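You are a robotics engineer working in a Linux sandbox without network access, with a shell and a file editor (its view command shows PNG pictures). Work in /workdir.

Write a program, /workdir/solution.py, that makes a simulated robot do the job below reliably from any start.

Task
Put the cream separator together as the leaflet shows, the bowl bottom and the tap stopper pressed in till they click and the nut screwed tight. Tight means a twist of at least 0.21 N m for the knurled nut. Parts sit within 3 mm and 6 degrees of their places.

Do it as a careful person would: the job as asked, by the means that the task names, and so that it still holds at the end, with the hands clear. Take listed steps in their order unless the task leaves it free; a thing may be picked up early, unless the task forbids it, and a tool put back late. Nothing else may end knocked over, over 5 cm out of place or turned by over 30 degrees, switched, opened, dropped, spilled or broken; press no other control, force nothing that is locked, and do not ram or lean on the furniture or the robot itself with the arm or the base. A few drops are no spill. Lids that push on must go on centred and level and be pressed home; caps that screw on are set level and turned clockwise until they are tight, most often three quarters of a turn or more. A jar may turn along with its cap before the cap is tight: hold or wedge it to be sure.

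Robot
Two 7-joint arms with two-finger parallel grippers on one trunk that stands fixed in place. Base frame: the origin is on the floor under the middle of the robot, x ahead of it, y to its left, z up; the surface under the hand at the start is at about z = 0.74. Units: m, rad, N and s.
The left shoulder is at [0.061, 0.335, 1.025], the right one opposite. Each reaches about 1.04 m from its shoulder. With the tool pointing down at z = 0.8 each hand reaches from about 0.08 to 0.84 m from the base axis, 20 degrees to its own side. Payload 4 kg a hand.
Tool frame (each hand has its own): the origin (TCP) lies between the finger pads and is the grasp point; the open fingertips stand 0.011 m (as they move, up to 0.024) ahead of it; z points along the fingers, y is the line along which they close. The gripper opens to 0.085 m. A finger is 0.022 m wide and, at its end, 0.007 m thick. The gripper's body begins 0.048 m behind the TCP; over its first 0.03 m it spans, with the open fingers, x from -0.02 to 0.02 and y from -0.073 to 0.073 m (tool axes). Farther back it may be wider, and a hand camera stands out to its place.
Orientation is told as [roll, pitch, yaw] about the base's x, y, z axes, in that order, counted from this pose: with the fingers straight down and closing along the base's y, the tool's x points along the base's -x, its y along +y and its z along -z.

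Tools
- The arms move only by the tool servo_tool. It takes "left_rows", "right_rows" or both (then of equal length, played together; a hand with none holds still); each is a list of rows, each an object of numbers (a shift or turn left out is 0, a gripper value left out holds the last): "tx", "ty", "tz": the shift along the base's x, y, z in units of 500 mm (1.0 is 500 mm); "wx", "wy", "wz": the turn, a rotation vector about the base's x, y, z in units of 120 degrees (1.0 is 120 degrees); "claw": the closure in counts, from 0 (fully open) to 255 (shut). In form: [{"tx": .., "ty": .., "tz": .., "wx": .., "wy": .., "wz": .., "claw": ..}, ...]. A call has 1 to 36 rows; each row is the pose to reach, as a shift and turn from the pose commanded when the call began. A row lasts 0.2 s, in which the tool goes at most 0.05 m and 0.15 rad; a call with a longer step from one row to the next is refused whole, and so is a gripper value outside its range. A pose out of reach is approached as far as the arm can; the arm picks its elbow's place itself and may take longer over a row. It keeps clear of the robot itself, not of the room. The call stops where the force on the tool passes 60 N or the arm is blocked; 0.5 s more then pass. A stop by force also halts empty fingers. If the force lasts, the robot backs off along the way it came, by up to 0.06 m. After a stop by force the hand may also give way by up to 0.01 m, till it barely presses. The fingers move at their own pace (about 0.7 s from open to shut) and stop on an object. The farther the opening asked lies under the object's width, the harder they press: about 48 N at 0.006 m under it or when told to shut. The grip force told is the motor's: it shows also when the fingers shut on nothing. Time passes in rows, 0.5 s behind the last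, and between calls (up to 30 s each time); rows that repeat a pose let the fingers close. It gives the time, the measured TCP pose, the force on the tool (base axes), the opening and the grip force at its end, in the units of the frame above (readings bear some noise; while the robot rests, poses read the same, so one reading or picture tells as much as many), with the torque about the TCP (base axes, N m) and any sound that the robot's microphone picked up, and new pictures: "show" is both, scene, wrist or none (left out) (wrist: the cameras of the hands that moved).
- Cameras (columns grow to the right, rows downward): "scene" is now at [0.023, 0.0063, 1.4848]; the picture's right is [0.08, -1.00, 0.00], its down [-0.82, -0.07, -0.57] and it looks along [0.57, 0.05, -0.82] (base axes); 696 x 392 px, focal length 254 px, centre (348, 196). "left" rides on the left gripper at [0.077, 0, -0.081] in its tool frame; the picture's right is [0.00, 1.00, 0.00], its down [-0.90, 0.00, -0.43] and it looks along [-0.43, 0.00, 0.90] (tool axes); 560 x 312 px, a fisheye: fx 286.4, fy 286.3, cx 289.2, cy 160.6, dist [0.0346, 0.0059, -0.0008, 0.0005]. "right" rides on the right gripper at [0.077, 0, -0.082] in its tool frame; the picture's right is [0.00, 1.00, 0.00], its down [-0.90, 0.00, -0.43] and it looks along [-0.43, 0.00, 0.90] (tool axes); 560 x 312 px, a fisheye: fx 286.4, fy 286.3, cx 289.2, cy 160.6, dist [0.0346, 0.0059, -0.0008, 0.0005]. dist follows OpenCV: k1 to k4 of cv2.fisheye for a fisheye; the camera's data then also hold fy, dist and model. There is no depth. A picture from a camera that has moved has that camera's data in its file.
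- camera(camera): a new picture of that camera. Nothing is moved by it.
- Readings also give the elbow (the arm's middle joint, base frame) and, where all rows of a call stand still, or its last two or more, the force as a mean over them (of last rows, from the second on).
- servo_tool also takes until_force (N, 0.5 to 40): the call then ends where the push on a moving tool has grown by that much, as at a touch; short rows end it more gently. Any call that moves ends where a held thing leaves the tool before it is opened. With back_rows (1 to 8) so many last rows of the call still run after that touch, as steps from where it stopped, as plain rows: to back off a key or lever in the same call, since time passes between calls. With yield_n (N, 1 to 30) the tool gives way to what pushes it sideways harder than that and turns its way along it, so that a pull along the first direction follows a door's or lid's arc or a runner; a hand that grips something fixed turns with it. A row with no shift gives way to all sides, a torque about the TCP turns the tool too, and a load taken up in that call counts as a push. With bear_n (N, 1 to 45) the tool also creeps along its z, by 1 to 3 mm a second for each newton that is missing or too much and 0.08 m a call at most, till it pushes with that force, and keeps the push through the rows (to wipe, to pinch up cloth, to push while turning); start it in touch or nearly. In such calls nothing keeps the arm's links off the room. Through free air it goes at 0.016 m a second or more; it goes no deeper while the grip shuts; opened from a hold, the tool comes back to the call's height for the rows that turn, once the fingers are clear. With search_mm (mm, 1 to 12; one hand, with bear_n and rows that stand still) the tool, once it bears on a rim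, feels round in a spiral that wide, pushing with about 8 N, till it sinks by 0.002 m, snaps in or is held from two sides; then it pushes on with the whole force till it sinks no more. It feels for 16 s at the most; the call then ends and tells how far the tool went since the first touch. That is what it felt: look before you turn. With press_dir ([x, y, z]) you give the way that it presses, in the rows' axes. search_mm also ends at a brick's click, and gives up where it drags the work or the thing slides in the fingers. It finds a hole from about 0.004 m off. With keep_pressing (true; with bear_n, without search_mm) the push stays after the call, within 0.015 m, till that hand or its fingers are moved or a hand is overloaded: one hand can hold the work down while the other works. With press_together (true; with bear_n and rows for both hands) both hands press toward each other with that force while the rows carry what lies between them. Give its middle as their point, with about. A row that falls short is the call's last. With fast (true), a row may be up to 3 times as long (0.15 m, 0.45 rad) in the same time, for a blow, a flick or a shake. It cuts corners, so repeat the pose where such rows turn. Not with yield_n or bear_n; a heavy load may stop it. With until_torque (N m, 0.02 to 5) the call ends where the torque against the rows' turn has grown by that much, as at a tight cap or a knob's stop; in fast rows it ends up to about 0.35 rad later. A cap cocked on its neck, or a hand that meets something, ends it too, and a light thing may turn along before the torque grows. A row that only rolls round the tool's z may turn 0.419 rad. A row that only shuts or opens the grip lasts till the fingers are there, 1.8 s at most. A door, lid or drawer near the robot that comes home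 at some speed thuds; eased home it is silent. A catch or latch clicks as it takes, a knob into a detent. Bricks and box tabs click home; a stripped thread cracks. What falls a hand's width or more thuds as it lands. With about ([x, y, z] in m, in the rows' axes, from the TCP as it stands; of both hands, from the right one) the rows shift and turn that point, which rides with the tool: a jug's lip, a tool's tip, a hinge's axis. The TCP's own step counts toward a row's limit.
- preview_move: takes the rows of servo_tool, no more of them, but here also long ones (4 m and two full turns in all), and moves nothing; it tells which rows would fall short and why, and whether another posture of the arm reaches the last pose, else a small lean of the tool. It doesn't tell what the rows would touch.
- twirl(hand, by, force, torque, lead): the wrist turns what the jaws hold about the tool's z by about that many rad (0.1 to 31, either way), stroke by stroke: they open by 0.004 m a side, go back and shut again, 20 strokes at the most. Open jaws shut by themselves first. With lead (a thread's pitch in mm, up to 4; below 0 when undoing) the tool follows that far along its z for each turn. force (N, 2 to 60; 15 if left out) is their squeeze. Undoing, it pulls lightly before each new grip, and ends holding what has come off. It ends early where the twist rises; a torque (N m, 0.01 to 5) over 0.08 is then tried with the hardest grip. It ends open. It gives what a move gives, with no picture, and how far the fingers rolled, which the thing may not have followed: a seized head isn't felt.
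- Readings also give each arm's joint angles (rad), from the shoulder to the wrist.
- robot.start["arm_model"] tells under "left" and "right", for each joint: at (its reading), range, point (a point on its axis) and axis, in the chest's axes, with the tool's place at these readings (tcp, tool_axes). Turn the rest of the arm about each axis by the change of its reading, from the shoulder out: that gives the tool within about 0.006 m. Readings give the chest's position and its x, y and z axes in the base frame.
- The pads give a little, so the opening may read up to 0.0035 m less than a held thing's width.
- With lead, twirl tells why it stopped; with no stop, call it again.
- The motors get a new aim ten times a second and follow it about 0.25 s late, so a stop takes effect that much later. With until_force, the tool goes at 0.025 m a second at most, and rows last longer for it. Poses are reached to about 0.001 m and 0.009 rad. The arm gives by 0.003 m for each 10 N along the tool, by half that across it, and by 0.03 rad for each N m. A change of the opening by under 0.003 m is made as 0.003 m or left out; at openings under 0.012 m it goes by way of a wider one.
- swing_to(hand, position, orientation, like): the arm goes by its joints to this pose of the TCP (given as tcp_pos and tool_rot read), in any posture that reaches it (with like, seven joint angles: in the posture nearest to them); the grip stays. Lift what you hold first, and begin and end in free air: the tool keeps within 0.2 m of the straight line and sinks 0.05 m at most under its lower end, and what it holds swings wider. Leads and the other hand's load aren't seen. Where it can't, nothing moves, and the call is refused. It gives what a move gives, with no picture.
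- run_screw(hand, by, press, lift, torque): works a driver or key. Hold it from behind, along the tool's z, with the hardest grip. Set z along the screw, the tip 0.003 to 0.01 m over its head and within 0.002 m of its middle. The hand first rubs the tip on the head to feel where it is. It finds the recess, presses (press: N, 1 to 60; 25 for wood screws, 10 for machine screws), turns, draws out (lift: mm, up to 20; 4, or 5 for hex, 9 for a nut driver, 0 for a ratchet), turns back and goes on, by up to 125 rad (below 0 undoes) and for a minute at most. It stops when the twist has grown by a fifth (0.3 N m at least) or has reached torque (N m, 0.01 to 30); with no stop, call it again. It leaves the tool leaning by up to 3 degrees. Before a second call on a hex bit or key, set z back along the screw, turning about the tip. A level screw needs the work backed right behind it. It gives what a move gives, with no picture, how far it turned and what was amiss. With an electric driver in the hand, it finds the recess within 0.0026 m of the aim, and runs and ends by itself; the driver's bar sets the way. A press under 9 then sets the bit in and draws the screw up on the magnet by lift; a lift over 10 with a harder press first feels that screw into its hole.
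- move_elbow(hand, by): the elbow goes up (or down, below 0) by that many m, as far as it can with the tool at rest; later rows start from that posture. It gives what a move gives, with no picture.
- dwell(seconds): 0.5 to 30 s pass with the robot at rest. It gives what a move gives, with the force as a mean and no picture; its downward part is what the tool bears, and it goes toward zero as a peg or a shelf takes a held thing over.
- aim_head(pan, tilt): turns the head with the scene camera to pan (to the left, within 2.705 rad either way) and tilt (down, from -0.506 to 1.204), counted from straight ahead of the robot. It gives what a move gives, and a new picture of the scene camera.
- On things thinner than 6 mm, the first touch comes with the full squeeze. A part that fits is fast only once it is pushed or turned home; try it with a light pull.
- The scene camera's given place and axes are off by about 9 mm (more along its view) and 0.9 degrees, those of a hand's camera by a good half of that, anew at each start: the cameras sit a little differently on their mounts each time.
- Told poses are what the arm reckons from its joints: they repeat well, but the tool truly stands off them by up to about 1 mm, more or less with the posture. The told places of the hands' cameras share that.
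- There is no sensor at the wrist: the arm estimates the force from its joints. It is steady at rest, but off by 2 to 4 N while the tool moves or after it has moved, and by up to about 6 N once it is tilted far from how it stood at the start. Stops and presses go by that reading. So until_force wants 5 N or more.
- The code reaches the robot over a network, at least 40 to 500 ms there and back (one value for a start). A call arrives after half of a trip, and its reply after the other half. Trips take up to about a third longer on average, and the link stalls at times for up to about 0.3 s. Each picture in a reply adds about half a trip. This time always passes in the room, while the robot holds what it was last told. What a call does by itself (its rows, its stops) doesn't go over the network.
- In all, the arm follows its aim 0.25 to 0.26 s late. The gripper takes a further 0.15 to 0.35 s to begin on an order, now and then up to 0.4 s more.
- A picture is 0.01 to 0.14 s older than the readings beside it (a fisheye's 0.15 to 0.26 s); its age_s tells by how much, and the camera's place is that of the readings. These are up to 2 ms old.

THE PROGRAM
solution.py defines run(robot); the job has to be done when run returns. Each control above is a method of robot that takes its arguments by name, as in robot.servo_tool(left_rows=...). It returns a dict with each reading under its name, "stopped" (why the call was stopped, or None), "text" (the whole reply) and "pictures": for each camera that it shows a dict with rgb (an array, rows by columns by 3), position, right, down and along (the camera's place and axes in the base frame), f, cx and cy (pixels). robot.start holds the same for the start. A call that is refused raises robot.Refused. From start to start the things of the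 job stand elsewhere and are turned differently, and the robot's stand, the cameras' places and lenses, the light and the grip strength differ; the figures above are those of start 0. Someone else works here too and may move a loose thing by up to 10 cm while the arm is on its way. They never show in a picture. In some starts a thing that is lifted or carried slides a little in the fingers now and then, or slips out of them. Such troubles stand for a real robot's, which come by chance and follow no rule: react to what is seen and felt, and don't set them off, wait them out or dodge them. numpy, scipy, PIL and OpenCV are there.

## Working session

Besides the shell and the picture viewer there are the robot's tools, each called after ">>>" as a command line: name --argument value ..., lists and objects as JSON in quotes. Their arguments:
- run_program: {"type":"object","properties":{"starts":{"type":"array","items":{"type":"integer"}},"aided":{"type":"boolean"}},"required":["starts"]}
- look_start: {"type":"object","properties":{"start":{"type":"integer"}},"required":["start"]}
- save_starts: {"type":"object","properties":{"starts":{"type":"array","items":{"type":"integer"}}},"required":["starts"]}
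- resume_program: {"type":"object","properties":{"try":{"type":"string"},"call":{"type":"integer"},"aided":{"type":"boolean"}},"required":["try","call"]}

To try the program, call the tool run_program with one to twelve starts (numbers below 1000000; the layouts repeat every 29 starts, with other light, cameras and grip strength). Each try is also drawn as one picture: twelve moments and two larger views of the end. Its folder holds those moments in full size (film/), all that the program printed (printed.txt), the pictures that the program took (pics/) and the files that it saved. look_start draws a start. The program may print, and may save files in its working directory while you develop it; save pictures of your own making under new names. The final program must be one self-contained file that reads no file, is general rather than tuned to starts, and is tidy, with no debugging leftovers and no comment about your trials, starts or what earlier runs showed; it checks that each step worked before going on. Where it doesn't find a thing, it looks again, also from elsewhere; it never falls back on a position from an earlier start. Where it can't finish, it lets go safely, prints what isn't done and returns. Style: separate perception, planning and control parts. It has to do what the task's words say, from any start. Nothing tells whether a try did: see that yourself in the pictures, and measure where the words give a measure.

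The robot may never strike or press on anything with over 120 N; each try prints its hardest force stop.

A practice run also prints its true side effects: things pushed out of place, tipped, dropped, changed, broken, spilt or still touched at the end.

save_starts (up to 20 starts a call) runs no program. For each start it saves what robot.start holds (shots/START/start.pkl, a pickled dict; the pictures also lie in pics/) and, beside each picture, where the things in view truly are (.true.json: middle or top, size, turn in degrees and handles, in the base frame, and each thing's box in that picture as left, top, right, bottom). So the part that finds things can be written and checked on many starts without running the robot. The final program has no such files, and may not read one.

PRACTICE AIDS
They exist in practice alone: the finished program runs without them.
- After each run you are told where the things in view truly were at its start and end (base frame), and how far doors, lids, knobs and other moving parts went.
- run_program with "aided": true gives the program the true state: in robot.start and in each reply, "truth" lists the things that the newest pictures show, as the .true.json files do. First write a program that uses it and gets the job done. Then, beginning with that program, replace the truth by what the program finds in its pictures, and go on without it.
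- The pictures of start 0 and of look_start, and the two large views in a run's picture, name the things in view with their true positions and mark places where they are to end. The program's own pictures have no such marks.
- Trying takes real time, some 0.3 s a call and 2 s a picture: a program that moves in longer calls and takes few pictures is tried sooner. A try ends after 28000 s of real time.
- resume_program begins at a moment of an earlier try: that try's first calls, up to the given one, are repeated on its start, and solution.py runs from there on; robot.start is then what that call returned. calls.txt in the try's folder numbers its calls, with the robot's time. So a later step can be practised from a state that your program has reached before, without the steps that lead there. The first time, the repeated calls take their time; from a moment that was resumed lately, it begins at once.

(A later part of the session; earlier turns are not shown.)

```bash
cd /workdir; cat src/d_search.py src/e_kinematics.py src/g_control.py
```

```text
# ======================================================================================
# Perception: finding things on the table
# ======================================================================================

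TABLE = 0.74
CELL = 3 * MM
GRID = np.stack(np.mgrid[0.2:1.15:CELL, -0.8:0.8:CELL], -1)
MARGIN = 40

STENCILS = {  # colour, height, weight, and a patch's middle and half sizes (mm)
    "base": [(RED, 96, 2.0, (0, 0, 43, 43)), (RED, 96, -1.0, (0, 0, 80, 80)), (STEEL, 96, 0.5, (0, 0, 6, 6)),
             (WOOD, 78, 0.5, (111, 48, 22, 7)), (WOOD, 78, -0.5, (111, 48, 35, 30)),
             *((RED, 10, 0.15, (x, y, 9, 9)) for x in (-62, 62) for y in (-57, 57))],
    "board": [(WOOD, 10, 2.0, (0, 0, 172, 130)), (TEAL, 10, -3.0, (0, 0, 172, 130)), (TEAL, 10, 3.0, (0, 0, 195, 153)),
              (BLUE, 30, 0.1, (*NECKED_PEG, 18, 18))],
    "leaflet": [(WHITE, 0, 1.0, (40, 0, 40, 210)), (TEAL, 0, -1.0, (20, 0, 20, 210)), (TEAL, 0, 0.7, (-15, 0, 15, 210)),
                (TEAL, 0, 0.2, (10, 230, 20, 15)), (TEAL, 0, 0.2, (10, -230, 20, 15))],
}


def cell_of(points):
    """Row and column of the map under the points."""
    return tuple(np.clip(np.round((points[:, :2] - GRID[0, 0]) / CELL).astype(int), 0, np.array(GRID.shape[:2]) - 1).T)


def near_cells(point, radius):
    return np.linalg.norm(GRID - point[:2], axis=2) < radius


def plan_view(views, layers, height, unseen=0.0):
    """A map of the table from above: each view's layer, taken to lie at a height over the table."""
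    points = np.dstack([GRID, np.full(GRID.shape[:2], TABLE + height)])
    total, weight = np.zeros((2, *GRID.shape[:2]), np.float32)
    for view, layer in zip(views, layers):
        index = view.index(view.project(points))
        share = view.open_mask[index] * unit(view.camera.p - points)[..., 2] ** 6
        total += share * layer[index]
        weight += share
    return (total + 1e-3 * unseen) / (weight + 1e-3)


def find_fixture(name, views, yaws):
    """Lays the fixture's stencil over maps of the colours, and returns it where it fits best."""
    maps = {key: plan_view(views, [view.colours[key[0]] for view in views], key[1] * MM)[::2, ::2]
            for key in {entry[:2] for entry in STENCILS[name]}}
    size = int(np.ceil((np.linalg.norm(SHAPES[name].hull[:, :2], axis=1).max() + 0.04) / (2 * CELL)))
    offsets = np.stack(np.mgrid[-size:size + 1, -size:size + 1], -1) * 2 * CELL / MM
    best = Thing(name, SHAPES[name], Pose(), -np.inf)
    for yaw in yaws:
        local, kernels = offsets @ turn_z(yaw)[:2, :2], dict.fromkeys(maps, 0)
        for colour, height, weight, patch in STENCILS[name]:
            inside = np.clip((patch[2:] - np.abs(local - patch[:2])).min(-1) / 6 + 0.5, 0, 1)
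            kernels[colour, height] += weight * inside / inside.sum()
        score = sum(cv2.filter2D(maps[key], -1, kernels[key], borderType=cv2.BORDER_CONSTANT) for key in maps)
        if score.max() > best.score:
            best.pose = Pose([*GRID[::2, ::2].reshape(-1, 2)[score.argmax()], TABLE], turn_z(yaw))
            best.score = float(score.max())
    return best


def table_top(views):
    """Which cells of the map lie on the table."""
    teal = plan_view(views, [view.colours[TEAL] for view in views], 0.0) > 0.6
    teal = cv2.morphologyEx(teal.astype(np.uint8), cv2.MORPH_OPEN, np.ones((5, 5), np.uint8))
    _, labels, stats, _ = cv2.connectedComponentsWithStats(cv2.dilate(teal, np.ones((15, 15), np.uint8)))
    cells = cv2.findNonZero(teal * (labels == 1 + stats[1:, cv2.CC_STAT_AREA].argmax()))
    return cv2.erode(cv2.fillConvexPoly(np.zeros_like(teal), cv2.convexHull(cells), 1), None, iterations=5) > 0


def outline(view, pose, solid):
    pixels = view.project(pose.place(solid.corners(15 * MM)))
    return np.round(cv2.convexHull(pixels.astype(np.float32))).astype(np.int32)


def unexplained(view, known):
    """The view without the known things, and how much each pixel looks like a part on the table or board."""
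    covered, board = np.zeros((2, *view.size[::-1]), np.uint8)
    for thing in known:
        for solid in thing.shape.solids:
            slab = thing.name == "board" and solid in thing.shape.seen
            cv2.fillConvexPoly(board if slab else covered, outline(view, thing.pose, solid), 1)
    ground = np.maximum(view.colours[TEAL], view.colours[WOOD] * cv2.dilate(board, None, iterations=2))
    busy = np.sort(view.edge_maps[::2], axis=0)[-2:].mean(0) * (cv2.morphologyEx(
        board, cv2.MORPH_GRADIENT, None, iterations=4) == 0)
    hidden = cv2.dilate(covered | ~view.open_mask, None, iterations=2) > 0
    return view.masked(hidden), np.maximum(1 - ground, np.clip(3 * busy - 0.6, 0, 1))


def without_edges(view, known):
    """The view without the edges of the known things."""
    eye, told = view.camera.p, np.zeros(view.size[::-1], np.uint8)
    for thing in known:
        points, tangents, *_ = thing.shape.edges(thing.pose.local(eye), 3 * MM)
        points, along = thing.pose.place(points), tangents @ thing.pose.R.T * max(2 * MM, thing.shape.radius / 25)
        seen = ~hidden_by([other for other in known if other is not thing], points, eye)
        strokes = view.project(np.stack([points - along, points + along], 1)[seen])
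        cv2.polylines(told, list(np.round(strokes).astype(np.int32)), False, 1, 3)
    return view.masked(told > 0)


def colour_support(thing, views, others=()):
    """The share of the thing's visible skin that has its colour in the views."""
    found = total = 0.0
    for view in views:
        points, colour = thing.shape.visible_skin(thing.pose.local(view.camera.p))
        points = thing.pose.place(points)
        pixels = view.project(points)
        seen = view.shows(pixels) & ~hidden_by(others, points, view.camera.p)
        found += view.colours[(colour, *view.index(pixels))][seen].sum(dtype=float)
        total += seen.sum()
    return found / (total + 2)


def merit(edges, colour):
    return edges * (0.4 + 0.6 * np.minimum(colour / 0.5, 1))


def rate_places(shape, R, places, views):
    """How well the shape, turned by R, fits the views with its centre at each of some nearby places."""
    sums, middle = np.zeros((4, len(places))), places.mean(0)
    pose = Pose(middle - R @ shape.centre, R)
    for view in views:
        eye = pose.local(view.camera.p)
        points, tangents, _, weight, _ = shape.edges(eye, 2.5 * shape.spacing)
        skin, colour = shape.visible_skin(eye, 24)
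        points, skin = pose.place(points), pose.place(skin)
        along = view.project(points + MM * tangents @ R.T) - view.project(points)
        direction = np.round(np.arctan2(-along[:, 0], along[:, 1]) / np.pi * DIRECTIONS).astype(int) % DIRECTIONS
        for k, (spots, layers, layer, share) in enumerate(((points, view.edge_maps, direction, weight),
                                                           (skin, view.colours, colour, 1.0))):
            index = view.index(view.project(spots + (places - middle)[:, None]))
            seen = view.open_mask[index] * share
            sums[2 * k] += (layers[(layer, *index)] * seen).sum(1)
            sums[2 * k + 1] += seen.sum(1) + 0.2 * np.sum(share * np.ones(len(spots)))
    return merit(sums[0] / (sums[1] + 1e-9), sums[2] / (sums[3] + 1e-9))


def orientations(shape, tilts):
    for tilt in tilts:
        count = max(1, round(2 * np.pi * min(shape.radius, 0.07) * np.sin(tilt * DEG) / (7 * MM)))
        for yaw in np.arange(count) * 2 * np.pi / count:
            yield turn_z(yaw) @ turn_y(tilt * DEG)


def best_views(views, point, radius, count):
    """The numbers of the views that show most of the surroundings of a point, and from steeply above."""
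    around = point + 0.7 * radius * np.array([level(angle) for angle in range(6)])
    worth = [(view.shows(view.project(around)).mean() + 1e-3) * unit(view.camera.p - point)[2] ** 3
             / np.linalg.norm(view.camera.p - point) for view in views]
    return [k for k in np.argsort(worth)[::-1][:count] if worth[k] >= 0.15 * max(worth)]


def judge(thing, views, others):
    """Scores the thing by how well the views bear it out."""
    found, total = edge_support(thing, views, others)
    thing.score = float(merit(found / (total + 5), colour_support(thing, views, others)))
    return thing


def clashes(thing, others, depth=9 * MM):
    near = [o for o in others if np.linalg.norm(o.centre - thing.centre) < o.shape.radius + thing.shape.radius]
    hull = thing.pose.place(thing.shape.hull)
    return hull[:, 2].min() < TABLE - depth or any(other.distance(hull).min() < -depth for other in near)


def underside(shape, R):
    """The cells that the turned shape covers, counted from its centre, and how far it reaches down in each."""
    points = (shape.dense - shape.centre) @ R.T
    points = points[np.argsort(points[:, 2])]
    cells = np.round(points[:, :2] * 0.9 / CELL).astype(int)
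    _, lowest = np.unique(cells @ (1000, 1), return_index=True)
    return cells[lowest], -points[lowest, 2]


class OpenGround:
    """Where a part may lie on the table or the board: wherever the views show something unexplained."""

    def __init__(self, views, known, region):
        self.views, odd = zip(*(unexplained(view, known) for view in views))
        clutter = cv2.GaussianBlur(plan_view(self.views, odd, 12 * MM, unseen=0.4), (0, 0), 1)
        clutter = cv2.morphologyEx(clutter, cv2.MORPH_OPEN, None)
        self.region, self.clutter = region, np.pad(clutter, MARGIN)
        self.clearance = cv2.distanceTransform((clutter < 0.6).astype(np.uint8), cv2.DIST_L2, 3) * CELL

    def places(self, shape, R):
        cells = np.argwhere(self.region & (self.clearance < 0.7 * shape.radius))
        footprint, depth = underside(shape, R)
        spots = cells[:, None] + footprint[::len(footprint) // 60 + 1] + MARGIN
        seeds = GRID[tuple(cells[self.clutter[spots[..., 0], spots[..., 1]].mean(1) > 0.6].T)]
        return np.vstack([np.c_[seeds, np.full(len(seeds), TABLE + floor + depth.max())] for floor in (0, 10 * MM)])


class Ledges:
    """Where a part may lie on, in or half under the known things."""

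    def __init__(self, views, known, region):
        self.views = [without_edges(view, known) for view in views]
        top, taken = np.full(GRID.shape[:2], TABLE), np.zeros(GRID.shape[:2], np.uint8)
        for thing in known:
            if thing.name != "leaflet":
                points = thing.pose.place(thing.shape.dense)
                np.maximum.at(top, cell_of(points), points[:, 2])
                taken[cell_of(points)] |= thing.name != "board"
        cells = np.argwhere(region & (cv2.dilate(taken, None, iterations=3) > 0))
        self.cells, self.top = cells[cells.sum(1) % 2 == 0], np.pad(top, MARGIN, constant_values=TABLE)

    def places(self, shape, R):
        footprint, depth = underside(shape, R)
        some = slice(None, None, len(footprint) // 400 + 1)
        spots = self.cells[:, None] + footprint[some] + MARGIN
        resting = (self.top[spots[..., 0], spots[..., 1]] + depth[some]).max(1)
        seeds, low = GRID[tuple(self.cells.T)], TABLE + 10 * MM + depth.max()
        beneath = (resting > low + 0.03) & (shape.radius < 0.04)
        return np.vstack([np.c_[seeds, resting], np.c_[seeds, np.full(len(seeds), low)][beneath]])


def with_spout(thing, views, others):
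    """The thing, turned about its own axis to where the views show its spout."""
    spout = Thing(thing.name, Shape(thing.shape.seen[1:]), thing.pose)
    poses = [thing.pose @ Pose(R=turn_z(angle)) for angle in np.arange(0, 360, 6) * DEG]
    poses.sort(key=lambda pose: -colour_support(spout.at(pose), views, others))
    fits = [fit(thing.at(pose), views, stiffness(3 * MM, 0.06), others=others) for pose in poses[:6]]
    return max(fits, key=lambda found: judge(spout.at(found.pose), views, others).score)


def search(name, views, known, ground, tilts, is_new):
    """The best candidate for a loose part, tried in the given tilts at the places that the ground allows."""
    shape, hits, found, tried = SHAPES[name].body, [], [], []
    for R in orientations(shape, tilts):
        places = ground.places(shape, R)
        while len(places):
            in_tile = (np.abs(places - places[0] - (0.04, 0, 0)) < (0.06, 0.06, 0.05)).all(1)
            tile, places = places[in_tile], places[~in_tile]
            near = [ground.views[k] for k in best_views(ground.views, tile.mean(0), shape.radius, 3)]
            rating = rate_places(shape, R, tile, near)
            hits.append((rating.max(), Pose(tile[rating.argmax()] - R @ shape.centre, R)))
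    for _, pose in sorted(hits, key=lambda hit: -hit[0]):
        thing = Thing(name, shape, pose)
        twins = [other for other in tried if np.linalg.norm(thing.centre - other.centre) < 0.03]
        if len(tried) < 16 and len(twins) < 8 and sum(
                angle_between(pose.axis, twin.pose.axis) < 30 * DEG for twin in twins) < 3:
            tried.append(thing)
            chosen = best_views(ground.views, thing.centre, shape.radius, 4)
            near = [views[k] for k in chosen]
            thing = fit(thing, near, stiffness(6 * MM, 0.15), others=known)
            if is_new(thing) and not clashes(thing, known):
                fresh = judge(thing, [ground.views[k] for k in chosen], known).score
                judge(thing, near, known).score = min(thing.score, 1.25 * fresh)
                found.append((thing, near))
    if not found:
        return None
    thing, near = max(found, key=lambda pair: pair[0].score)
    if shape is not SHAPES[name]:
        thing.pose = with_spout(Thing(name, SHAPES[name], thing.pose), near, known).pose
    return Thing(name, SHAPES[name], thing.pose, thing.score)


# ======================================================================================
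# Planning: what the arms reach
# ======================================================================================

TOOL_DOWN = np.diag([-1.0, 1.0, -1.0])


def tool_axes(camera_side, lean=0.0):
    """Tool orientation with the camera toward a heading and the fingers leaning toward that side."""
    return turn_z(camera_side + np.pi) @ turn_y(lean) @ TOOL_DOWN


def rows_between(a, b, step=0.04, twist=0.13):
    """How many rows of a servo call it takes to get from one pose to another."""
    return max(np.linalg.norm(b.p - a.p) / step, np.linalg.norm(rotvec_of(b.R @ a.R.T)) / twist)


def glide(start, end, step=0.04, twist=0.13):
    """Poses on the straight way from one pose to another."""
    rotvec, count = rotvec_of(end.R @ start.R.T), int(rows_between(start, end, step, twist)) + 1
    return [Pose(start.p + (end.p - start.p) * k / count, turn(rotvec * k / count) @ start.R)
            for k in range(1, count)] + [end]


class Kinematics:
    """One arm's joints, from the model that the robot tells."""

    STRETCH = 0.734

    def __init__(self, model, chest):
        points = chest.place(model["point"])
        self.shoulder = np.r_[points[0, :2], points[1, 2]]
        self.upper = np.linalg.norm(points[3] - points[1])
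        self.fore = np.linalg.norm(points[5] - points[3])
        self.hand = np.linalg.norm(chest.place(model["tcp"]) - points[5])
        self.mirror = np.sign(np.dot(model["axis"][6], model["tool_axes"][2]))

    def upright_posture(self, p, R):
        """Joint angles with the elbow at its highest, for one or many tool poses, and the arm's stretch."""
        z, y = R[..., 2], R[..., 1]
        line = p - self.hand * z - self.shoulder
        stretch = np.linalg.norm(line, axis=-1)
        d = np.clip(stretch, 0.15, self.upper + self.fore - 1e-4)
        pan, out = np.arctan2(line[..., 1], line[..., 0]), np.hypot(line[..., 0], line[..., 1])
        lift = np.arctan2(out, line[..., 2]) - np.arccos((self.upper ** 2 + d * d - self.fore ** 2)
                                                         / (2 * self.upper * d))
        bend = np.arccos((d * d - self.upper ** 2 - self.fore ** 2) / (2 * self.upper * self.fore))
        slope = lift + bend
        fore = np.stack([np.sin(slope) * np.cos(pan), np.sin(slope) * np.sin(pan), np.cos(slope)], -1)
        hinge, wrist = np.stack([-np.sin(pan), np.cos(pan), 0 * pan], -1), unit(np.cross(fore, z))

        def about(axis, a, b):
            return np.arctan2((np.cross(a, b) * axis).sum(-1), (a * b).sum(-1))

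        joints = [-self.mirror * pan, lift, 0 * pan, bend, self.mirror * about(fore, hinge, wrist),
                  np.arccos(np.clip((fore * z).sum(-1), -1, 1)), self.mirror * about(z, -wrist, y)]
        return np.stack(joints, -1), stretch

    def tool_pose(self, joints):
        """The tool's pose in a posture with the elbow at its highest."""
        pan, lift, _, bend, roll, pitch, spin = joints * [-self.mirror, 1, 1, 1, self.mirror, 1, self.mirror]
        upper, fore = (np.sin(slope) * level(pan) + np.cos(slope) * UP for slope in (lift, lift + bend))
        wrist = turn(fore * roll) @ level(pan + np.pi / 2)
        z = turn(wrist * pitch) @ fore
        y = turn(z * spin) @ -wrist
        return Pose(self.shoulder + self.upper * upper + self.fore * fore + self.hand * z, np.c_[np.cross(y, z), y, z])

    def sweep(self, start, end):
        """Poses on the way from one pose to another when all joints turn evenly."""
        (a, _), (b, _) = self.upright_posture(start.p, start.R), self.upright_posture(end.p, end.R)
        shares = np.linspace(0, 1, 13)
        poses = [self.tool_pose(a + (b - a) * share) for share in shares]
        rows = np.cumsum([0] + [rows_between(*pair) + 1e-6 for pair in zip(poses, poses[1:])])
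        shares = np.interp(np.linspace(0, rows[-1], int(rows[-1]) + 2), rows, shares)
        return [self.tool_pose(a + (b - a) * share) for share in shares[1:-1]] + [end]

    def strain(self, p, R):
        """How awkward tool poses are for the arm: 0 at ease, infinite where out of reach."""
        joints, stretch = self.upright_posture(p, R)
        _, lift, _, bend, roll, pitch, spin = np.moveaxis(joints, -1, 0)
        overs = ((stretch - 0.68) / 0.04, (bend - 2.15) / 0.25, (pitch - 1.75) / 0.2, (0.45 - pitch) / 0.25,
                 (np.abs(spin) - 2.4) / 0.35, (np.abs(roll) - 1.9) / 0.6, (0.2 - lift) / 0.3)
        cost = sum(np.maximum(over, 0) ** 2 for over in overs)
        beyond = (stretch > self.STRETCH) | (bend > 2.47) | (pitch > 2.0) | (np.abs(spin) > 2.95) | (
            np.abs(roll) > 2.8)
        return np.where(beyond, np.inf, cost)

    def within_reach(self, pose, stretch=0.715):
        """The pose, drawn level toward the shoulder if it lies too far out."""
        line = pose.p - self.hand * pose.axis - self.shoulder
        out = np.hypot(line[0], line[1])
        allowed = np.sqrt(max(stretch ** 2 - line[2] ** 2, 0.01))
        return pose.shifted(min(0.0, allowed - out) * level(heading(line)))

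    def eased(self, pose, height):
        """The pose lifted to a height, and drawn in or leaned outward as far as the arm needs."""
        lifted = pose.raised(height - pose.p[2])
        outward = level(heading(pose.p - self.shoulder) - np.pi / 2)
        for lean in np.arange(0, 45, 5) * DEG:
            leaned = lifted.turned(turn(outward * lean), lifted.p)
            if np.isfinite(self.strain(leaned.p, leaned.R)):
                return leaned
        return self.within_reach(lifted)

    def forearm(self, pose):
        """Where the forearm lies at a tool pose: the wrist, with z toward the elbow."""
        (pan, lift, *_), _ = self.upright_posture(pose.p, pose.R)
        elbow = self.shoulder + self.upper * (np.sin(lift) * level(-self.mirror * pan) + np.cos(lift) * UP)
        wrist = pose.p - self.hand * pose.axis
        return Pose(wrist, turn(swing(UP, elbow - wrist)))

    def can_follow(self, path):
        """Whether the arm gets along the path without meeting a limit or flipping its wrist."""
        p, R = np.array([pose.p for pose in path]), np.array([pose.R for pose in path])
        joints, _ = self.upright_posture(p, R)
        return np.isfinite(self.strain(p, R)[2:]).all() and np.abs(np.diff(joints, axis=0)).max(initial=0) < 0.9


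# ======================================================================================
# Control
# ======================================================================================

class Rig:
    """The robot, its latest readings and its two arms."""

    def __init__(self, robot):
        self.robot = robot
        self.readings = dict(robot.start)
        self.fastened = False
        self.arms = {hand: Arm(self, hand) for hand in HANDS}

    def call(self, tool, **arguments):
        reply = getattr(self.robot, tool)(**arguments)
        self.readings.update(reply)
        self.fastened |= any(line.startswith("heard") and ("snap" in line or "click" in line)
                            for line in reply["text"].splitlines())
        return reply


class Arm:
    """One arm with its gripper and camera. `aim` is the pose that it was last told to hold."""

    def __init__(self, rig, hand):
        self.rig, self.hand = rig, hand
        start = rig.readings
        chest = Pose(start["chest position"], np.array(start["chest axes"]).T)
        self.kinematics = Kinematics(start["arm_model"][hand], chest)
        self.side = 1 if hand == "left" else -1
        picture = start["pictures"][hand]
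        axes = Rotation.from_matrix(np.c_[picture["right"], picture["down"], picture["along"]]).as_matrix()
        self.mount = self.pose.inverse() @ Pose(picture["position"], axes)
        self.aim = self.pose
        self.parking = Pose((0.47, 0.5 * self.side, TABLE + 0.4), tool_axes(0, 15 * DEG))

    def read(self, name):
        return np.array(self.rig.readings[f"{self.hand}_{name}"], float)

    @property
    def pose(self):
        return Pose(self.read("tcp_pos"), Rotation.from_euler("xyz", self.read("tool_rot")).as_matrix() @ TOOL_DOWN)

    @property
    def gap(self):
        return float(self.read("finger_gap"))

    @property
    def twisted(self):
        """Whether the upper arm has wound itself far from the posture that is planned with."""
        return np.abs(self.read("joint angles")[[0, 2]]).max() > 2.1

    def play(self, poses, gap=None, **options):
        """One call of rows through the poses."""
        rows = []
        for pose in poses:
            shift, twist = (pose.p - self.aim.p) / 0.5, rotvec_of(pose.R @ self.aim.R.T) / (120 * DEG)
            rows.append(dict(zip(("tx", "ty", "tz", "wx", "wy", "wz"), map(float, (*shift, *twist)))))
            if gap is not None:
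                rows[-1]["claw"] = int(np.clip(round(255 * (1 - gap / MAX_GAP)), 0, 255))
        reply = self.rig.call("servo_tool", **{f"{self.hand}_rows": rows}, **options)
        astray = np.linalg.norm(self.pose.p - poses[-1].p) > 8 * MM or np.linalg.norm(
            rotvec_of(self.pose.R @ poses[-1].R.T)) > 0.06
        self.aim = self.pose if reply["stopped"] or astray or "bear_n" in options else poses[-1]

    def follow(self, path, gap=None, **options):
        """Goes along a path, in as many calls as it takes. Tells whether it got to the end."""
        while path:
            count = 0
            while count < min(36, len(path)) and np.linalg.norm(rotvec_of(path[count].R @ self.aim.R.T)) < 2.4:
                count += 1
            part, path = path[:count], path[count:]
            self.play(part, gap, **options)
            if self.aim is not part[-1]:
                return False
        return True

    def move(self, goal, gap=None, step=0.04, **options):
        return self.follow(glide(self.aim, goal, step), gap, **options)

    def grip(self, gap):
        self.play([self.aim], gap)

    def rest(self):
        self.play([self.aim] * 2)

    def bear(self, force, rows=3, **options):
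        """Pushes straight down with a force. The arm gives twice as much along the tool as across it."""
        way = unit(-UP - self.aim.axis * self.aim.axis[2])
        self.play([self.aim] * rows, bear_n=force, press_dir=way.tolist(), **options)

    def twirl(self, angle, torque, lead):
        """Turns what the fingers hold clockwise, stroke by stroke. Tells whether the torque was reached."""
        reply = self.rig.call("twirl", hand=self.hand, by=angle, force=20, torque=torque, lead=lead / MM)
        self.aim = self.pose
        return "twist" in (reply["stopped"] or "")

    def swing_to(self, goal):
        """Goes by the joints to the goal, in the posture with the elbow up."""
        like, _ = self.kinematics.upright_posture(goal.p, goal.R)
        try:
            self.rig.call("swing_to", hand=self.hand, position=goal.p.tolist(), like=like.tolist(),
                          orientation=Rotation.from_matrix(goal.R @ TOOL_DOWN).as_euler("xyz").tolist())
        except self.rig.robot.Refused:
            return False
        self.aim = goal if np.linalg.norm(self.pose.p - goal.p) < 3 * MM else self.pose
        return self.aim is goal

    def look(self):
        self.rest()
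        picture = self.rig.call("camera", camera=self.hand)["pictures"][self.hand]
        return View(picture, self.pose, self.mount, self.gap)
```

```bash
cd /workdir; cat my/devrun.py my/lg.py my/sm.py my/tt.py my/fv.py my/ed.py my/t11.py my/t12.py; ls runs | tail -40
```

```text
import sys,pickle,time,glob,os,traceback,re;sys.path.insert(0,'/workdir/my')
import sol;from sol import *
if __name__!="devrun" or "dv" not in sys.modules: np.set_printoptions(precision=1,suppress=True,linewidth=170)
class Tap:
    def __init__(s,robot,start,n0=0):
        s.robot=robot;s.start=start;s.Refused=robot.Refused;s.n=n0;s.log=open('log.txt','w',buffering=1);s.t0=time.time();s.last=start
    def __getattr__(s,tool):
        def f(**k):
            s.n+=1
            try: r=getattr(s.robot,tool)(**k)
            except s.robot.Refused as e:
                s.log.write(f'{s.n} {tool} REFUSED {e}\n');raise
            s.last={**s.last,**r}
            h=k.get('hand') or k.get('camera') or ('left' if 'left_rows' in k else 'right')
            o={a:(len(b) if a.endswith('rows') else b) for a,b in k.items() if a not in('hand','camera','position','orientation','like')}
            extra=[l for l in r["text"].split("\n") if l and not re.match(r"(time|left_|right_|chest|head pan|\w+ joints allow|stopped in)",l)]
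            if h in HANDS and tool!='camera': s.log.write(f"{s.n} t{r['time']:.0f} w{time.time()-s.t0:.0f} {tool} {h} {o} p{np.array(r[h+'_tcp_pos'])*1000} F{np.array(r[h+'_force'])} g{r[h+'_finger_gap']*1000:.1f} {'STOP '+str(r["stopped"])[:90] if r['stopped'] else ''} {' '.join(extra)[:500] if tool!='camera' else ''}\n")
            return r
        return f
FITS=[]
def pk(t): return (t.name,t.pose.p,t.pose.R,t.score)
def unpk(d): return Thing(d[0],SHAPES[d[0]],Pose(d[1],d[2]),d[3])
def install(tap):
    look=Arm.look
    def look2(a):
        v=look(a);p=tap.last['pictures'][a.hand]
        v.info=dict(n=tap.n,hand=a.hand,pic={k:p[k] for k in p if k!='rgb'},tool=(v.tool.p,v.tool.R),gap=v.gap,truth=tap.last.get('truth'),q=a.read('joint angles'))
        FITS.append(('view',v.info));return v
    Arm.look=look2
    fh=sol.fit_held
    def fh2(held,view,*a,**k):
        r,sl=fh(held,view,*a,**k);FITS.append(('held',[view.info['n']],pk(Thing(r.name,r.shape,view.tool@r.pose,r.score)),pk(held),[pk(t) for t in a[0]]))
        d=offset_of(r.pose,held.pose,held.pose.local(np.zeros(3)));tap.log.write(f'   held {r.name} s{r.score:.2f} d{d[:3]*1000} r{d[3:]/DEG} {"SLID" if sl else ""}\n');return r,sl
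    fs=sol.fit_seated
    def fs2(thing,views,*a):
        r=fs(thing,views,*a);FITS.append(('seat',[v.info['n'] for v in views],pk(r),pk(thing),[pk(t) for t in a[0]]));return r
    sol.fit_seated=fs2
    sol.fit_held=fh2
    cf=Scene.confirm
    def cf2(s,thing,views,latest):
        b=thing.pose;cf(s,thing,views,latest);FITS.append(('rest',[v.info['n'] for v in views],pk(thing)))
        tap.log.write(f'   rest {thing.name} {thing in s.loose} s{thing.score:.2f} p{thing.pose.p*1000} d{(thing.pose.p-b.p)*1000} t{thing.pose.tilt/DEG:.1f}\n')
    Scene.confirm=cf2
    se=Scene.search
    def se2(s,name,views,ground,region,tilts):
        t0=time.process_time();r=se(s,name,views,ground,region,tilts)
        FITS.append(('search',[v.info['n'] for v in views],pk(r) if r else None,[pk(t) for t in s.things],name,ground.__name__,np.packbits(region)))
        tap.log.write(f'   search {name} {ground.__name__} {time.process_time()-t0:.0f}s '+(f's{r.score:.2f} c{r.centre*1000} t{r.pose.tilt/DEG:.0f}' if r else 'None')+'\n');return r
    Scene.search=se2
    bo=Scene.bears_out
    def bo2(s,thing,views):
        r=bo(s,thing,views);FITS.append(('found',[v.info['n'] for v in views],pk(thing),[pk(t) for t in s.things]))
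        tap.log.write(f'   found {thing.name} {r} s{thing.score:.2f} c{thing.centre*1000} t{thing.pose.tilt/DEG:.0f}\n');return r
    Scene.bears_out=bo2
    nt=Planner.next_transfer
    def nt2(s,thing,*a,**k):
        t0=time.process_time();t=nt(s,thing,*a,**k);FITS.append(('plan',[tap.n],pk(thing),[pk(t) for t in s.things]))
        if not t: tap.log.write(f'   noplan {thing.name} {time.process_time()-t0:.0f}s\n')
        if t:
            l=(t.pick.part.inverse()@t.pick.tool);tap.log.write(f"   plan {thing.name} {t.hand} final{t.final} c{t.cost:.1f} lean{np.sign(l.R[2,0])*angle_between(-l.axis,UP)/DEG:.0f} tilt{angle_between(-t.pick.tool.axis,UP)/DEG:.0f}/{angle_between(-t.place.tool.axis,UP)/DEG:.0f} drop{t.place.drop*1000:.0f} h{t.grip.height} {time.process_time()-t0:.0f}s\n")
        return t
    Planner.next_transfer=nt2
    def pr(*a,**k):
        if not any(w in str(a[0]) for w in('rests','seen at','pressed','started','twirled','base s')): print(*a,**k)
        tap.log.write('## '+' '.join(map(str,a))+'\n')
    sol.print=pr
def save(job,tap,step):
    sc=job.scene
    st=dict(step=step,n=tap.n,time=tap.last['time'],readings={k:v for k,v in job.rig.readings.items()},mounts={h:(a.mount.p,a.mount.R) for h,a in job.arms.items()},aims={h:(a.aim.p,a.aim.R) for h,a in job.arms.items()},
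      spindle=job.spindle,table=sc.table,fix=[pk(t) for t in(sc.base,sc.board,sc.leaflet)],loose=[pk(t) for t in sc.loose],mounted=[pk(t) for t in sc.mounted],active=job.active and job.active.hand,surveys=job.surveys,shunned=[(h,p.p,p.R) for h,p in job.shunned],missing=[pk(t) for t in sc.missing])
    st['readings']['pictures']={h:{k:v for k,v in p.items() if k!='rgb'} for h,p in tap.start['pictures'].items()}
    pickle.dump(st,open(f'state{step:02d}.pkl','wb'));tap.log.write(f'== step {step} after call {tap.n}\n')
    pickle.dump((FITS,st['mounts']),open('fits.pkl','wb'))
def load_scene(st):
    sc=Scene.__new__(Scene);sc.table=st['table'];sc.base,sc.board,sc.leaflet=map(unpk,st['fix']);sc.loose=list(map(unpk,st['loose']));sc.mounted=list(map(unpk,st['mounted']));sc.missing=list(map(unpk,st.get('missing',[])));sc.misses=[];return sc
def begin(robot):
    st=None
    if robot.start['time']>0:
        src=open('/workdir/my/resume.txt').read().split()[0]
        S=[pickle.load(open(f,'rb')) for f in sorted(glob.glob(f'/workdir/runs/{src}/state*.pkl'))]
        st=min(S,key=lambda s:np.abs(np.r_[s['readings']['left_tcp_pos'],s['readings']['right_tcp_pos']]-np.r_[robot.start['left_tcp_pos'],robot.start['right_tcp_pos']]).sum()+1e-5*abs(s['time']-robot.start['time']))
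    tap=Tap(robot,st['readings'] if st else robot.start,st['n'] if st else 0);install(tap);job=Job(tap)
    if st:
        for h,a in job.arms.items(): a.mount=Pose(*st['mounts'][h]);a.aim=Pose(*st['aims'][h])
        job.spindle=st['spindle'];job.scene=load_scene(st);job.active=job.arms.get(st['active']);job.surveys=st['surveys'];job.shunned=[(h,Pose(p,R)) for h,p,R in st['shunned']]
    else: job.take_stock()
    return job,tap,st['step'] if st else 0
def run(robot,last=99):
    job,tap,k=begin(robot)
    try:
        while (k:=len(job.scene.mounted))<min(last,len(STEPS)):
            save(job,tap,k)
            if not job.step(): print('FAILED',STEPS[k]);break
        save(job,tap,k if k==min(last,len(STEPS)) else 99);job.finish()
    except Exception: traceback.print_exc(file=sys.stdout,limit=-4);save(job,tap,99)
import sys,re
def short(l):
    l=re.sub(r"servo_tool (l|r)\w+ \{'\w+_rows': (\d+),? ?",r"\1\2 {",re.sub(r"stops so far: \d+, the hardest at \d+ N|, .press_dir.: \[.*?\]","",l)).replace('{}','').replace("'",'').replace('the force on the tool changed by as much as was asked; the','force').replace('  ',' ').replace('[ ','[')
    l=re.sub(r' w\d+','',l);l=re.sub(r'stopped in row (\d+) \(\w+ hand\):',r'r\1',l).replace('press_dir: [0, 0, -1]','')
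    return l.rstrip()[:230]
if __name__=='__main__':
    L=open(f'/workdir/runs/{sys.argv[1]}/log.txt').read().split('\n');n=0
    if len(sys.argv)>2:
        for l in L:
            m=re.match(r'(\d+) ',l)
            if m:n=int(m[1])
            if int(sys.argv[2])<=n<=int(sys.argv[3]) and not re.search(r"_rows': 2\} .*g[\d.]+\s*$",l): print(short(l))
    else:
        out=''
        for l in L:
            m=re.match(r'(\d+) ',l)
            if m:n=int(m[1])
            if l.startswith('=='): print(out);out=f'{l.split()[2]}@{l.split()[-1]}'
            elif l.startswith('   plan'): out+=' '+re.sub(r'.* (l|r)\w+ final(.)\w+ (c\S+) lean(\S+) tilt(\S+) drop(\S+) .*',r'P\1\2 \3 l\4',l)
            elif l.startswith('##'): out+=' |'+re.sub(r'^##\s+([a-z ]+: )?','',l).replace(' mm over its place','').replace('seen at ','').replace('score ','s').replace('tilt ','t').replace('  ',' ')[:60]+(f'@{n}' if not re.search(r'rests|seen at|^##\s+(pressed|started|twirled)',l) else '')
            elif l.startswith('   held'): out+=' h'+re.search(r's(-?[\d.]+) d',l)[1]+('SLID' if 'SLID' in l else '')
            elif 'left the tool' in l or 'out of reach' in l or 'REFUSED' in l or 'thud' in l: out+=f" <{n} {'left' if 'left the tool' in l else 'reach' if 'reach' in l else l[-30:]}>"
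        print(out)
# only the unusual steps
import subprocess,sys,re
for run in sys.argv[1:]:
    print('---',run)
    for l in subprocess.run(['python','/workdir/my/lg.py',run],capture_output=True,text=True).stdout.split('\n'):
        l=l.replace(' yaw -0.0','').replace(' yaw 0.0','')
        s=[float(x) for x in re.findall(r'[ ][sh](\d\.\d\d)',l)]
        off=[max(abs(float(x)) for x in m.split()) for m in re.findall(r'\|\[([^\]]+)\]',l)]
        if re.search(r'Step|SLID|P.F|<|False.*False|caught',l) or min(s or [1])<0.45 or max(off or [0])>1.8 or l.startswith('99'): print(l)
# truth of things over time: tt.py RUN regex from to
import sys,pickle,re,numpy as np
F,M=pickle.load(open(f'/workdir/runs/{sys.argv[1]}/fits.pkl','rb'));last={}
a,b=(int(x) for x in sys.argv[3:5]) if len(sys.argv)>3 else (0,1e9)
for f in F:
    if f[0]=='view' and a<=f[1]['n']<=b:
        o=''
        for x in f[1]['truth'] or []:
            if re.search(sys.argv[2],x['name']):
                v=np.r_[np.array(x['centre'])*1000,x.get('yaw') or 0,x.get('tilt') or 0];L=last.setdefault(x['name'],[])
                if not any(np.abs(v-w).max()<1.01 for w in L[-(6 if 'cone' in x['name'] else 1):]): L.append(v);o+=f" | {x['name'].split()[0]} {x['name'].split()[-1][:3]} {v[0]:.1f} {v[1]:.1f} {v[2]:.1f} y{v[3]:.0f} t{v[4]:.0f}"
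        if o: print(f[1]['n'],o)
from dv import *
import json
def fits(run):
    F,M=pickle.load(open(f'/workdir/runs/{run}/fits.pkl','rb'));M={h:Pose(*M[h]) for h in M}
    I={f[1]['n']:f[1] for f in F if f[0]=='view'}
    files=sorted(glob.glob(f'/workdir/runs/{run}/pics/*.png'),key=lambda f:int(f.split('/')[-1].split('_')[0]));files=dict(zip(sorted(I)[::-1],files[::-1]))
    def view(n):
        i=I[n];f=files[n]
        v=View({**i['pic'],'rgb':cv2.imread(f)[...,::-1]},Pose(*i['tool']),M[i['hand']],i['gap']);v.name=str(n);v.info=i;v.hand=i['hand'];return v
    return [(f[0],f[1],Thing(f[2][0],SHAPES[f[2][0]],Pose(f[2][1],f[2][2]),f[2][3])) for f in F if f[0] not in('view','plan') and f[2]],view,I
if __name__=='__main__':
    run=sys.argv[1];F,view,I=fits(run);ims=[]
    for a in sys.argv[3:]:
        n=int(a.rstrip('rf'));v=view(n);T=[t for k,ns,t in F if n==ns[-1]]
        if a[-1]=='f' or not T: ims.append(draw(v,T,1));continue
        t=min(T,key=lambda t:np.linalg.norm(t.centre-v.tool.p))
        ims.append(draw(v,[] if a[-1]=='r' else [t],crop=(t.centre,t.shape.radius*1.15),text=f'{n} {t.name} {t.score:.2f}',size=420))
    mont(ims,'/workdir/my/a.png',int(sys.argv[2]))
def sub(p,*pairs):
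    p='/workdir/'+p;s=open(p).read()
    for a,b in zip(pairs[::2],pairs[1::2]):
        assert s.count(a)==1,(p,a,s.count(a));s=s.replace(a,b)
    open(p,'w').write(s)
def between(p,a,b,new):
    p='/workdir/'+p;s=open(p).read();i=s.index(a);j=s.index(b,i) if b else len(s)
    open(p,'w').write(s[:i]+new+s[j:])
# offline: initial scene + planning of the whole job on saved surveys
from dv import *
from t9 import kin
def desc(t):
    l=(t.pick.part.inverse()@t.pick.tool);return f"{t.hand[0]}{'' if t.final else '*'} c{t.cost:.1f} l{angle_between(-l.axis,UP)/DEG:.0f} t{angle_between(-t.pick.tool.axis,UP)/DEG:.0f}"+(f" d{t.place.drop*1000:.0f}" if t.place.drop else '')
def make(run):
    V,m,K=saved(run);S=[v for v in V if v.name=='survey'];t0=time.process_time();sc=Scene(K[0],S);tr=truth(V)
    out=f'{run} {time.process_time()-t0:.0f}s n{len(sc.loose)}'
    for t in sc.loose:
        T=[np.linalg.norm(np.array(x['centre'])-t.centre)*1000 for x in tr if x['name']==t.name]
        out+=f" |{t.name.split()[-1][:4]} {t.score:.2f} e{min(T or [-1]):.0f}"+(f' t{t.pose.tilt/DEG:.0f}' if t.pose.tilt>0.01 else '')
    print(out,flush=True)
    import devrun
    pickle.dump(dict(table=sc.table,fix=[devrun.pk(t) for t in(sc.base,sc.board,sc.leaflet)],loose=[devrun.pk(t) for t in sc.loose],mounted=[]),open(f'/workdir/my/scenes/{run}_sc.pkl','wb'))
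def getscene(run):
    import devrun
    return devrun.load_scene(pickle.load(open(f'/workdir/my/scenes/{run}_sc.pkl','rb')))
def seat(sc,nm):
    part=PARTS[nm];b=sc.base.pose
    return Pose(b.p+UP*(part.seat*MM+DISC_PITCH*sum(t.name==nm for t in sc.mounted)),turn_z(b.yaw+part.spout*DEG))
def plan(run):
    sc=getscene(run);K=kin();out=run
    for nm in STEPS:
        c=[t for t in sc.loose if t.name==nm];out+=f' | {nm.split()[-1][:4]}'
        if not c: out+=' MISSING';continue
        st=seat(sc,nm);th=min(c,key=lambda t:np.linalg.norm(t.centre-st.p));t0=time.process_time()
        for k in range(3):
            P=Planner(K,sc.things,[]);tr=P.next_transfer(th,st,sc.table)
            if not tr: out+=' NONE';break
            out+=' '+desc(tr)
            side=1 if tr.hand=='left' else -1
            if P.route(tr.hand,Pose((0.47,0.5*side,TABLE+0.4),tool_axes(0,15*DEG)),tr.pick.tool.shifted(tr.pick.way*STANDOFF),tr.grip.opening*MM) is None: out+=' NOWAYIN'
            held=th.at(tr.pick.tool.inverse()@tr.pick.part);sc.loose.remove(th);P=Planner(K,sc.things,[])
            hov=max(P.hover(th.shape,tr.place.part),tr.place.drop+0.012)
            if P.route(tr.hand,tr.pick.tool.shifted(tr.pick.way*STANDOFF),tr.place.tool.raised(hov),tr.grip.width*MM,held) is None: out+=' NOROUTE'
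            th.pose=tr.place.part;sc.loose.append(th)
            if tr.final:break
        sc.loose.remove(th);sc.mounted.append(th.at(st));dt=time.process_time()-t0
        if nm in CLICKING:
            h,tool=Planner(K,sc.things,[]).press(st.place(th.shape.high[2]*UP));out+=f" press {h and h[0]}{tool and round(angle_between(-tool.axis,UP)/DEG)}"
        if dt>8: out+=f' {dt:.0f}s'
    print(out,flush=True)
if __name__=='__main__':
    import multiprocessing as mp
    cv2.setNumThreads(1)
    runs=[r.split('/')[-1] for r in sorted(glob.glob('/workdir/runs/00[89]_*'))][int(sys.argv[2]):int(sys.argv[3])]
    with mp.Pool(2) as p:p.map(globals()[sys.argv[1]],runs,1)
from t11 import *
def upto(run,k):
    sc=getscene(run)
    for nm in STEPS[:k]:
        th=[t for t in sc.loose if t.name==nm][0];st=seat(sc,nm);sc.loose.remove(th);sc.mounted.append(th.at(st))
    return sc
if __name__=='__main__':
  K=kin()
  sc=upto('008_start14',15);th=[t for t in sc.loose if t.name=='milk float'][0];P=Planner(K,sc.things,[])
  print(th.pose.p,sc.base.pose.p,sc.base.pose.yaw/DEG,[(t.name,t.pose.p) for t in sc.loose],sc.leaflet.pose.p,sc.leaflet.pose.yaw/DEG)
  O=P.obstacles(th)
  for hand,g,lean,held in P.grasps(PARTS['milk float']):
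    tools=[th.pose@s@held for s in TURNS];e=P.ease(hand,tools)
    if np.isfinite(e.min()):
        r=[O.hand_room(K[hand],t,g.opening*MM) for t,x in zip(tools,e) if np.isfinite(x)];print(hand,g.height,lean,round(e.min(),1),len(r),round(max(r)*1000,1))
  sc=upto('009_start1',17);th=[t for t in sc.loose if t.name=='tap stopper'][0];P=Planner(K,sc.things,[]);st=seat(sc,'tap stopper')
  print(th.pose.p,th.pose.tilt/DEG,heading(th.pose.axis)/DEG,sc.base.pose.p)
  for k in range(3):
    d=P.to_seat(th,st);print(d and desc(d));t=P.to_table(th,sc.table);print(desc(t),t.place.part.p,t.place.part.tilt/DEG,heading(t.place.part.axis)/DEG);th.pose=t.place.part
006_start0
007_start0
008_start14
009_start0
009_start1
009_start10
009_start11
009_start2
009_start3
009_start4
009_start5
009_start6
009_start7
009_start8
009_start9
010_start0
011_start0
012_start0
013_start0
014_start0
015_start0
016_start0
017_start1
017_start2
017_start4
017_start5
017_start7
017_start8
018_start1
018_start12
018_start14
018_start2
019_start13
019_start15
019_start16
019_start17
019_start18
019_start19
019_start20
019_start21
```

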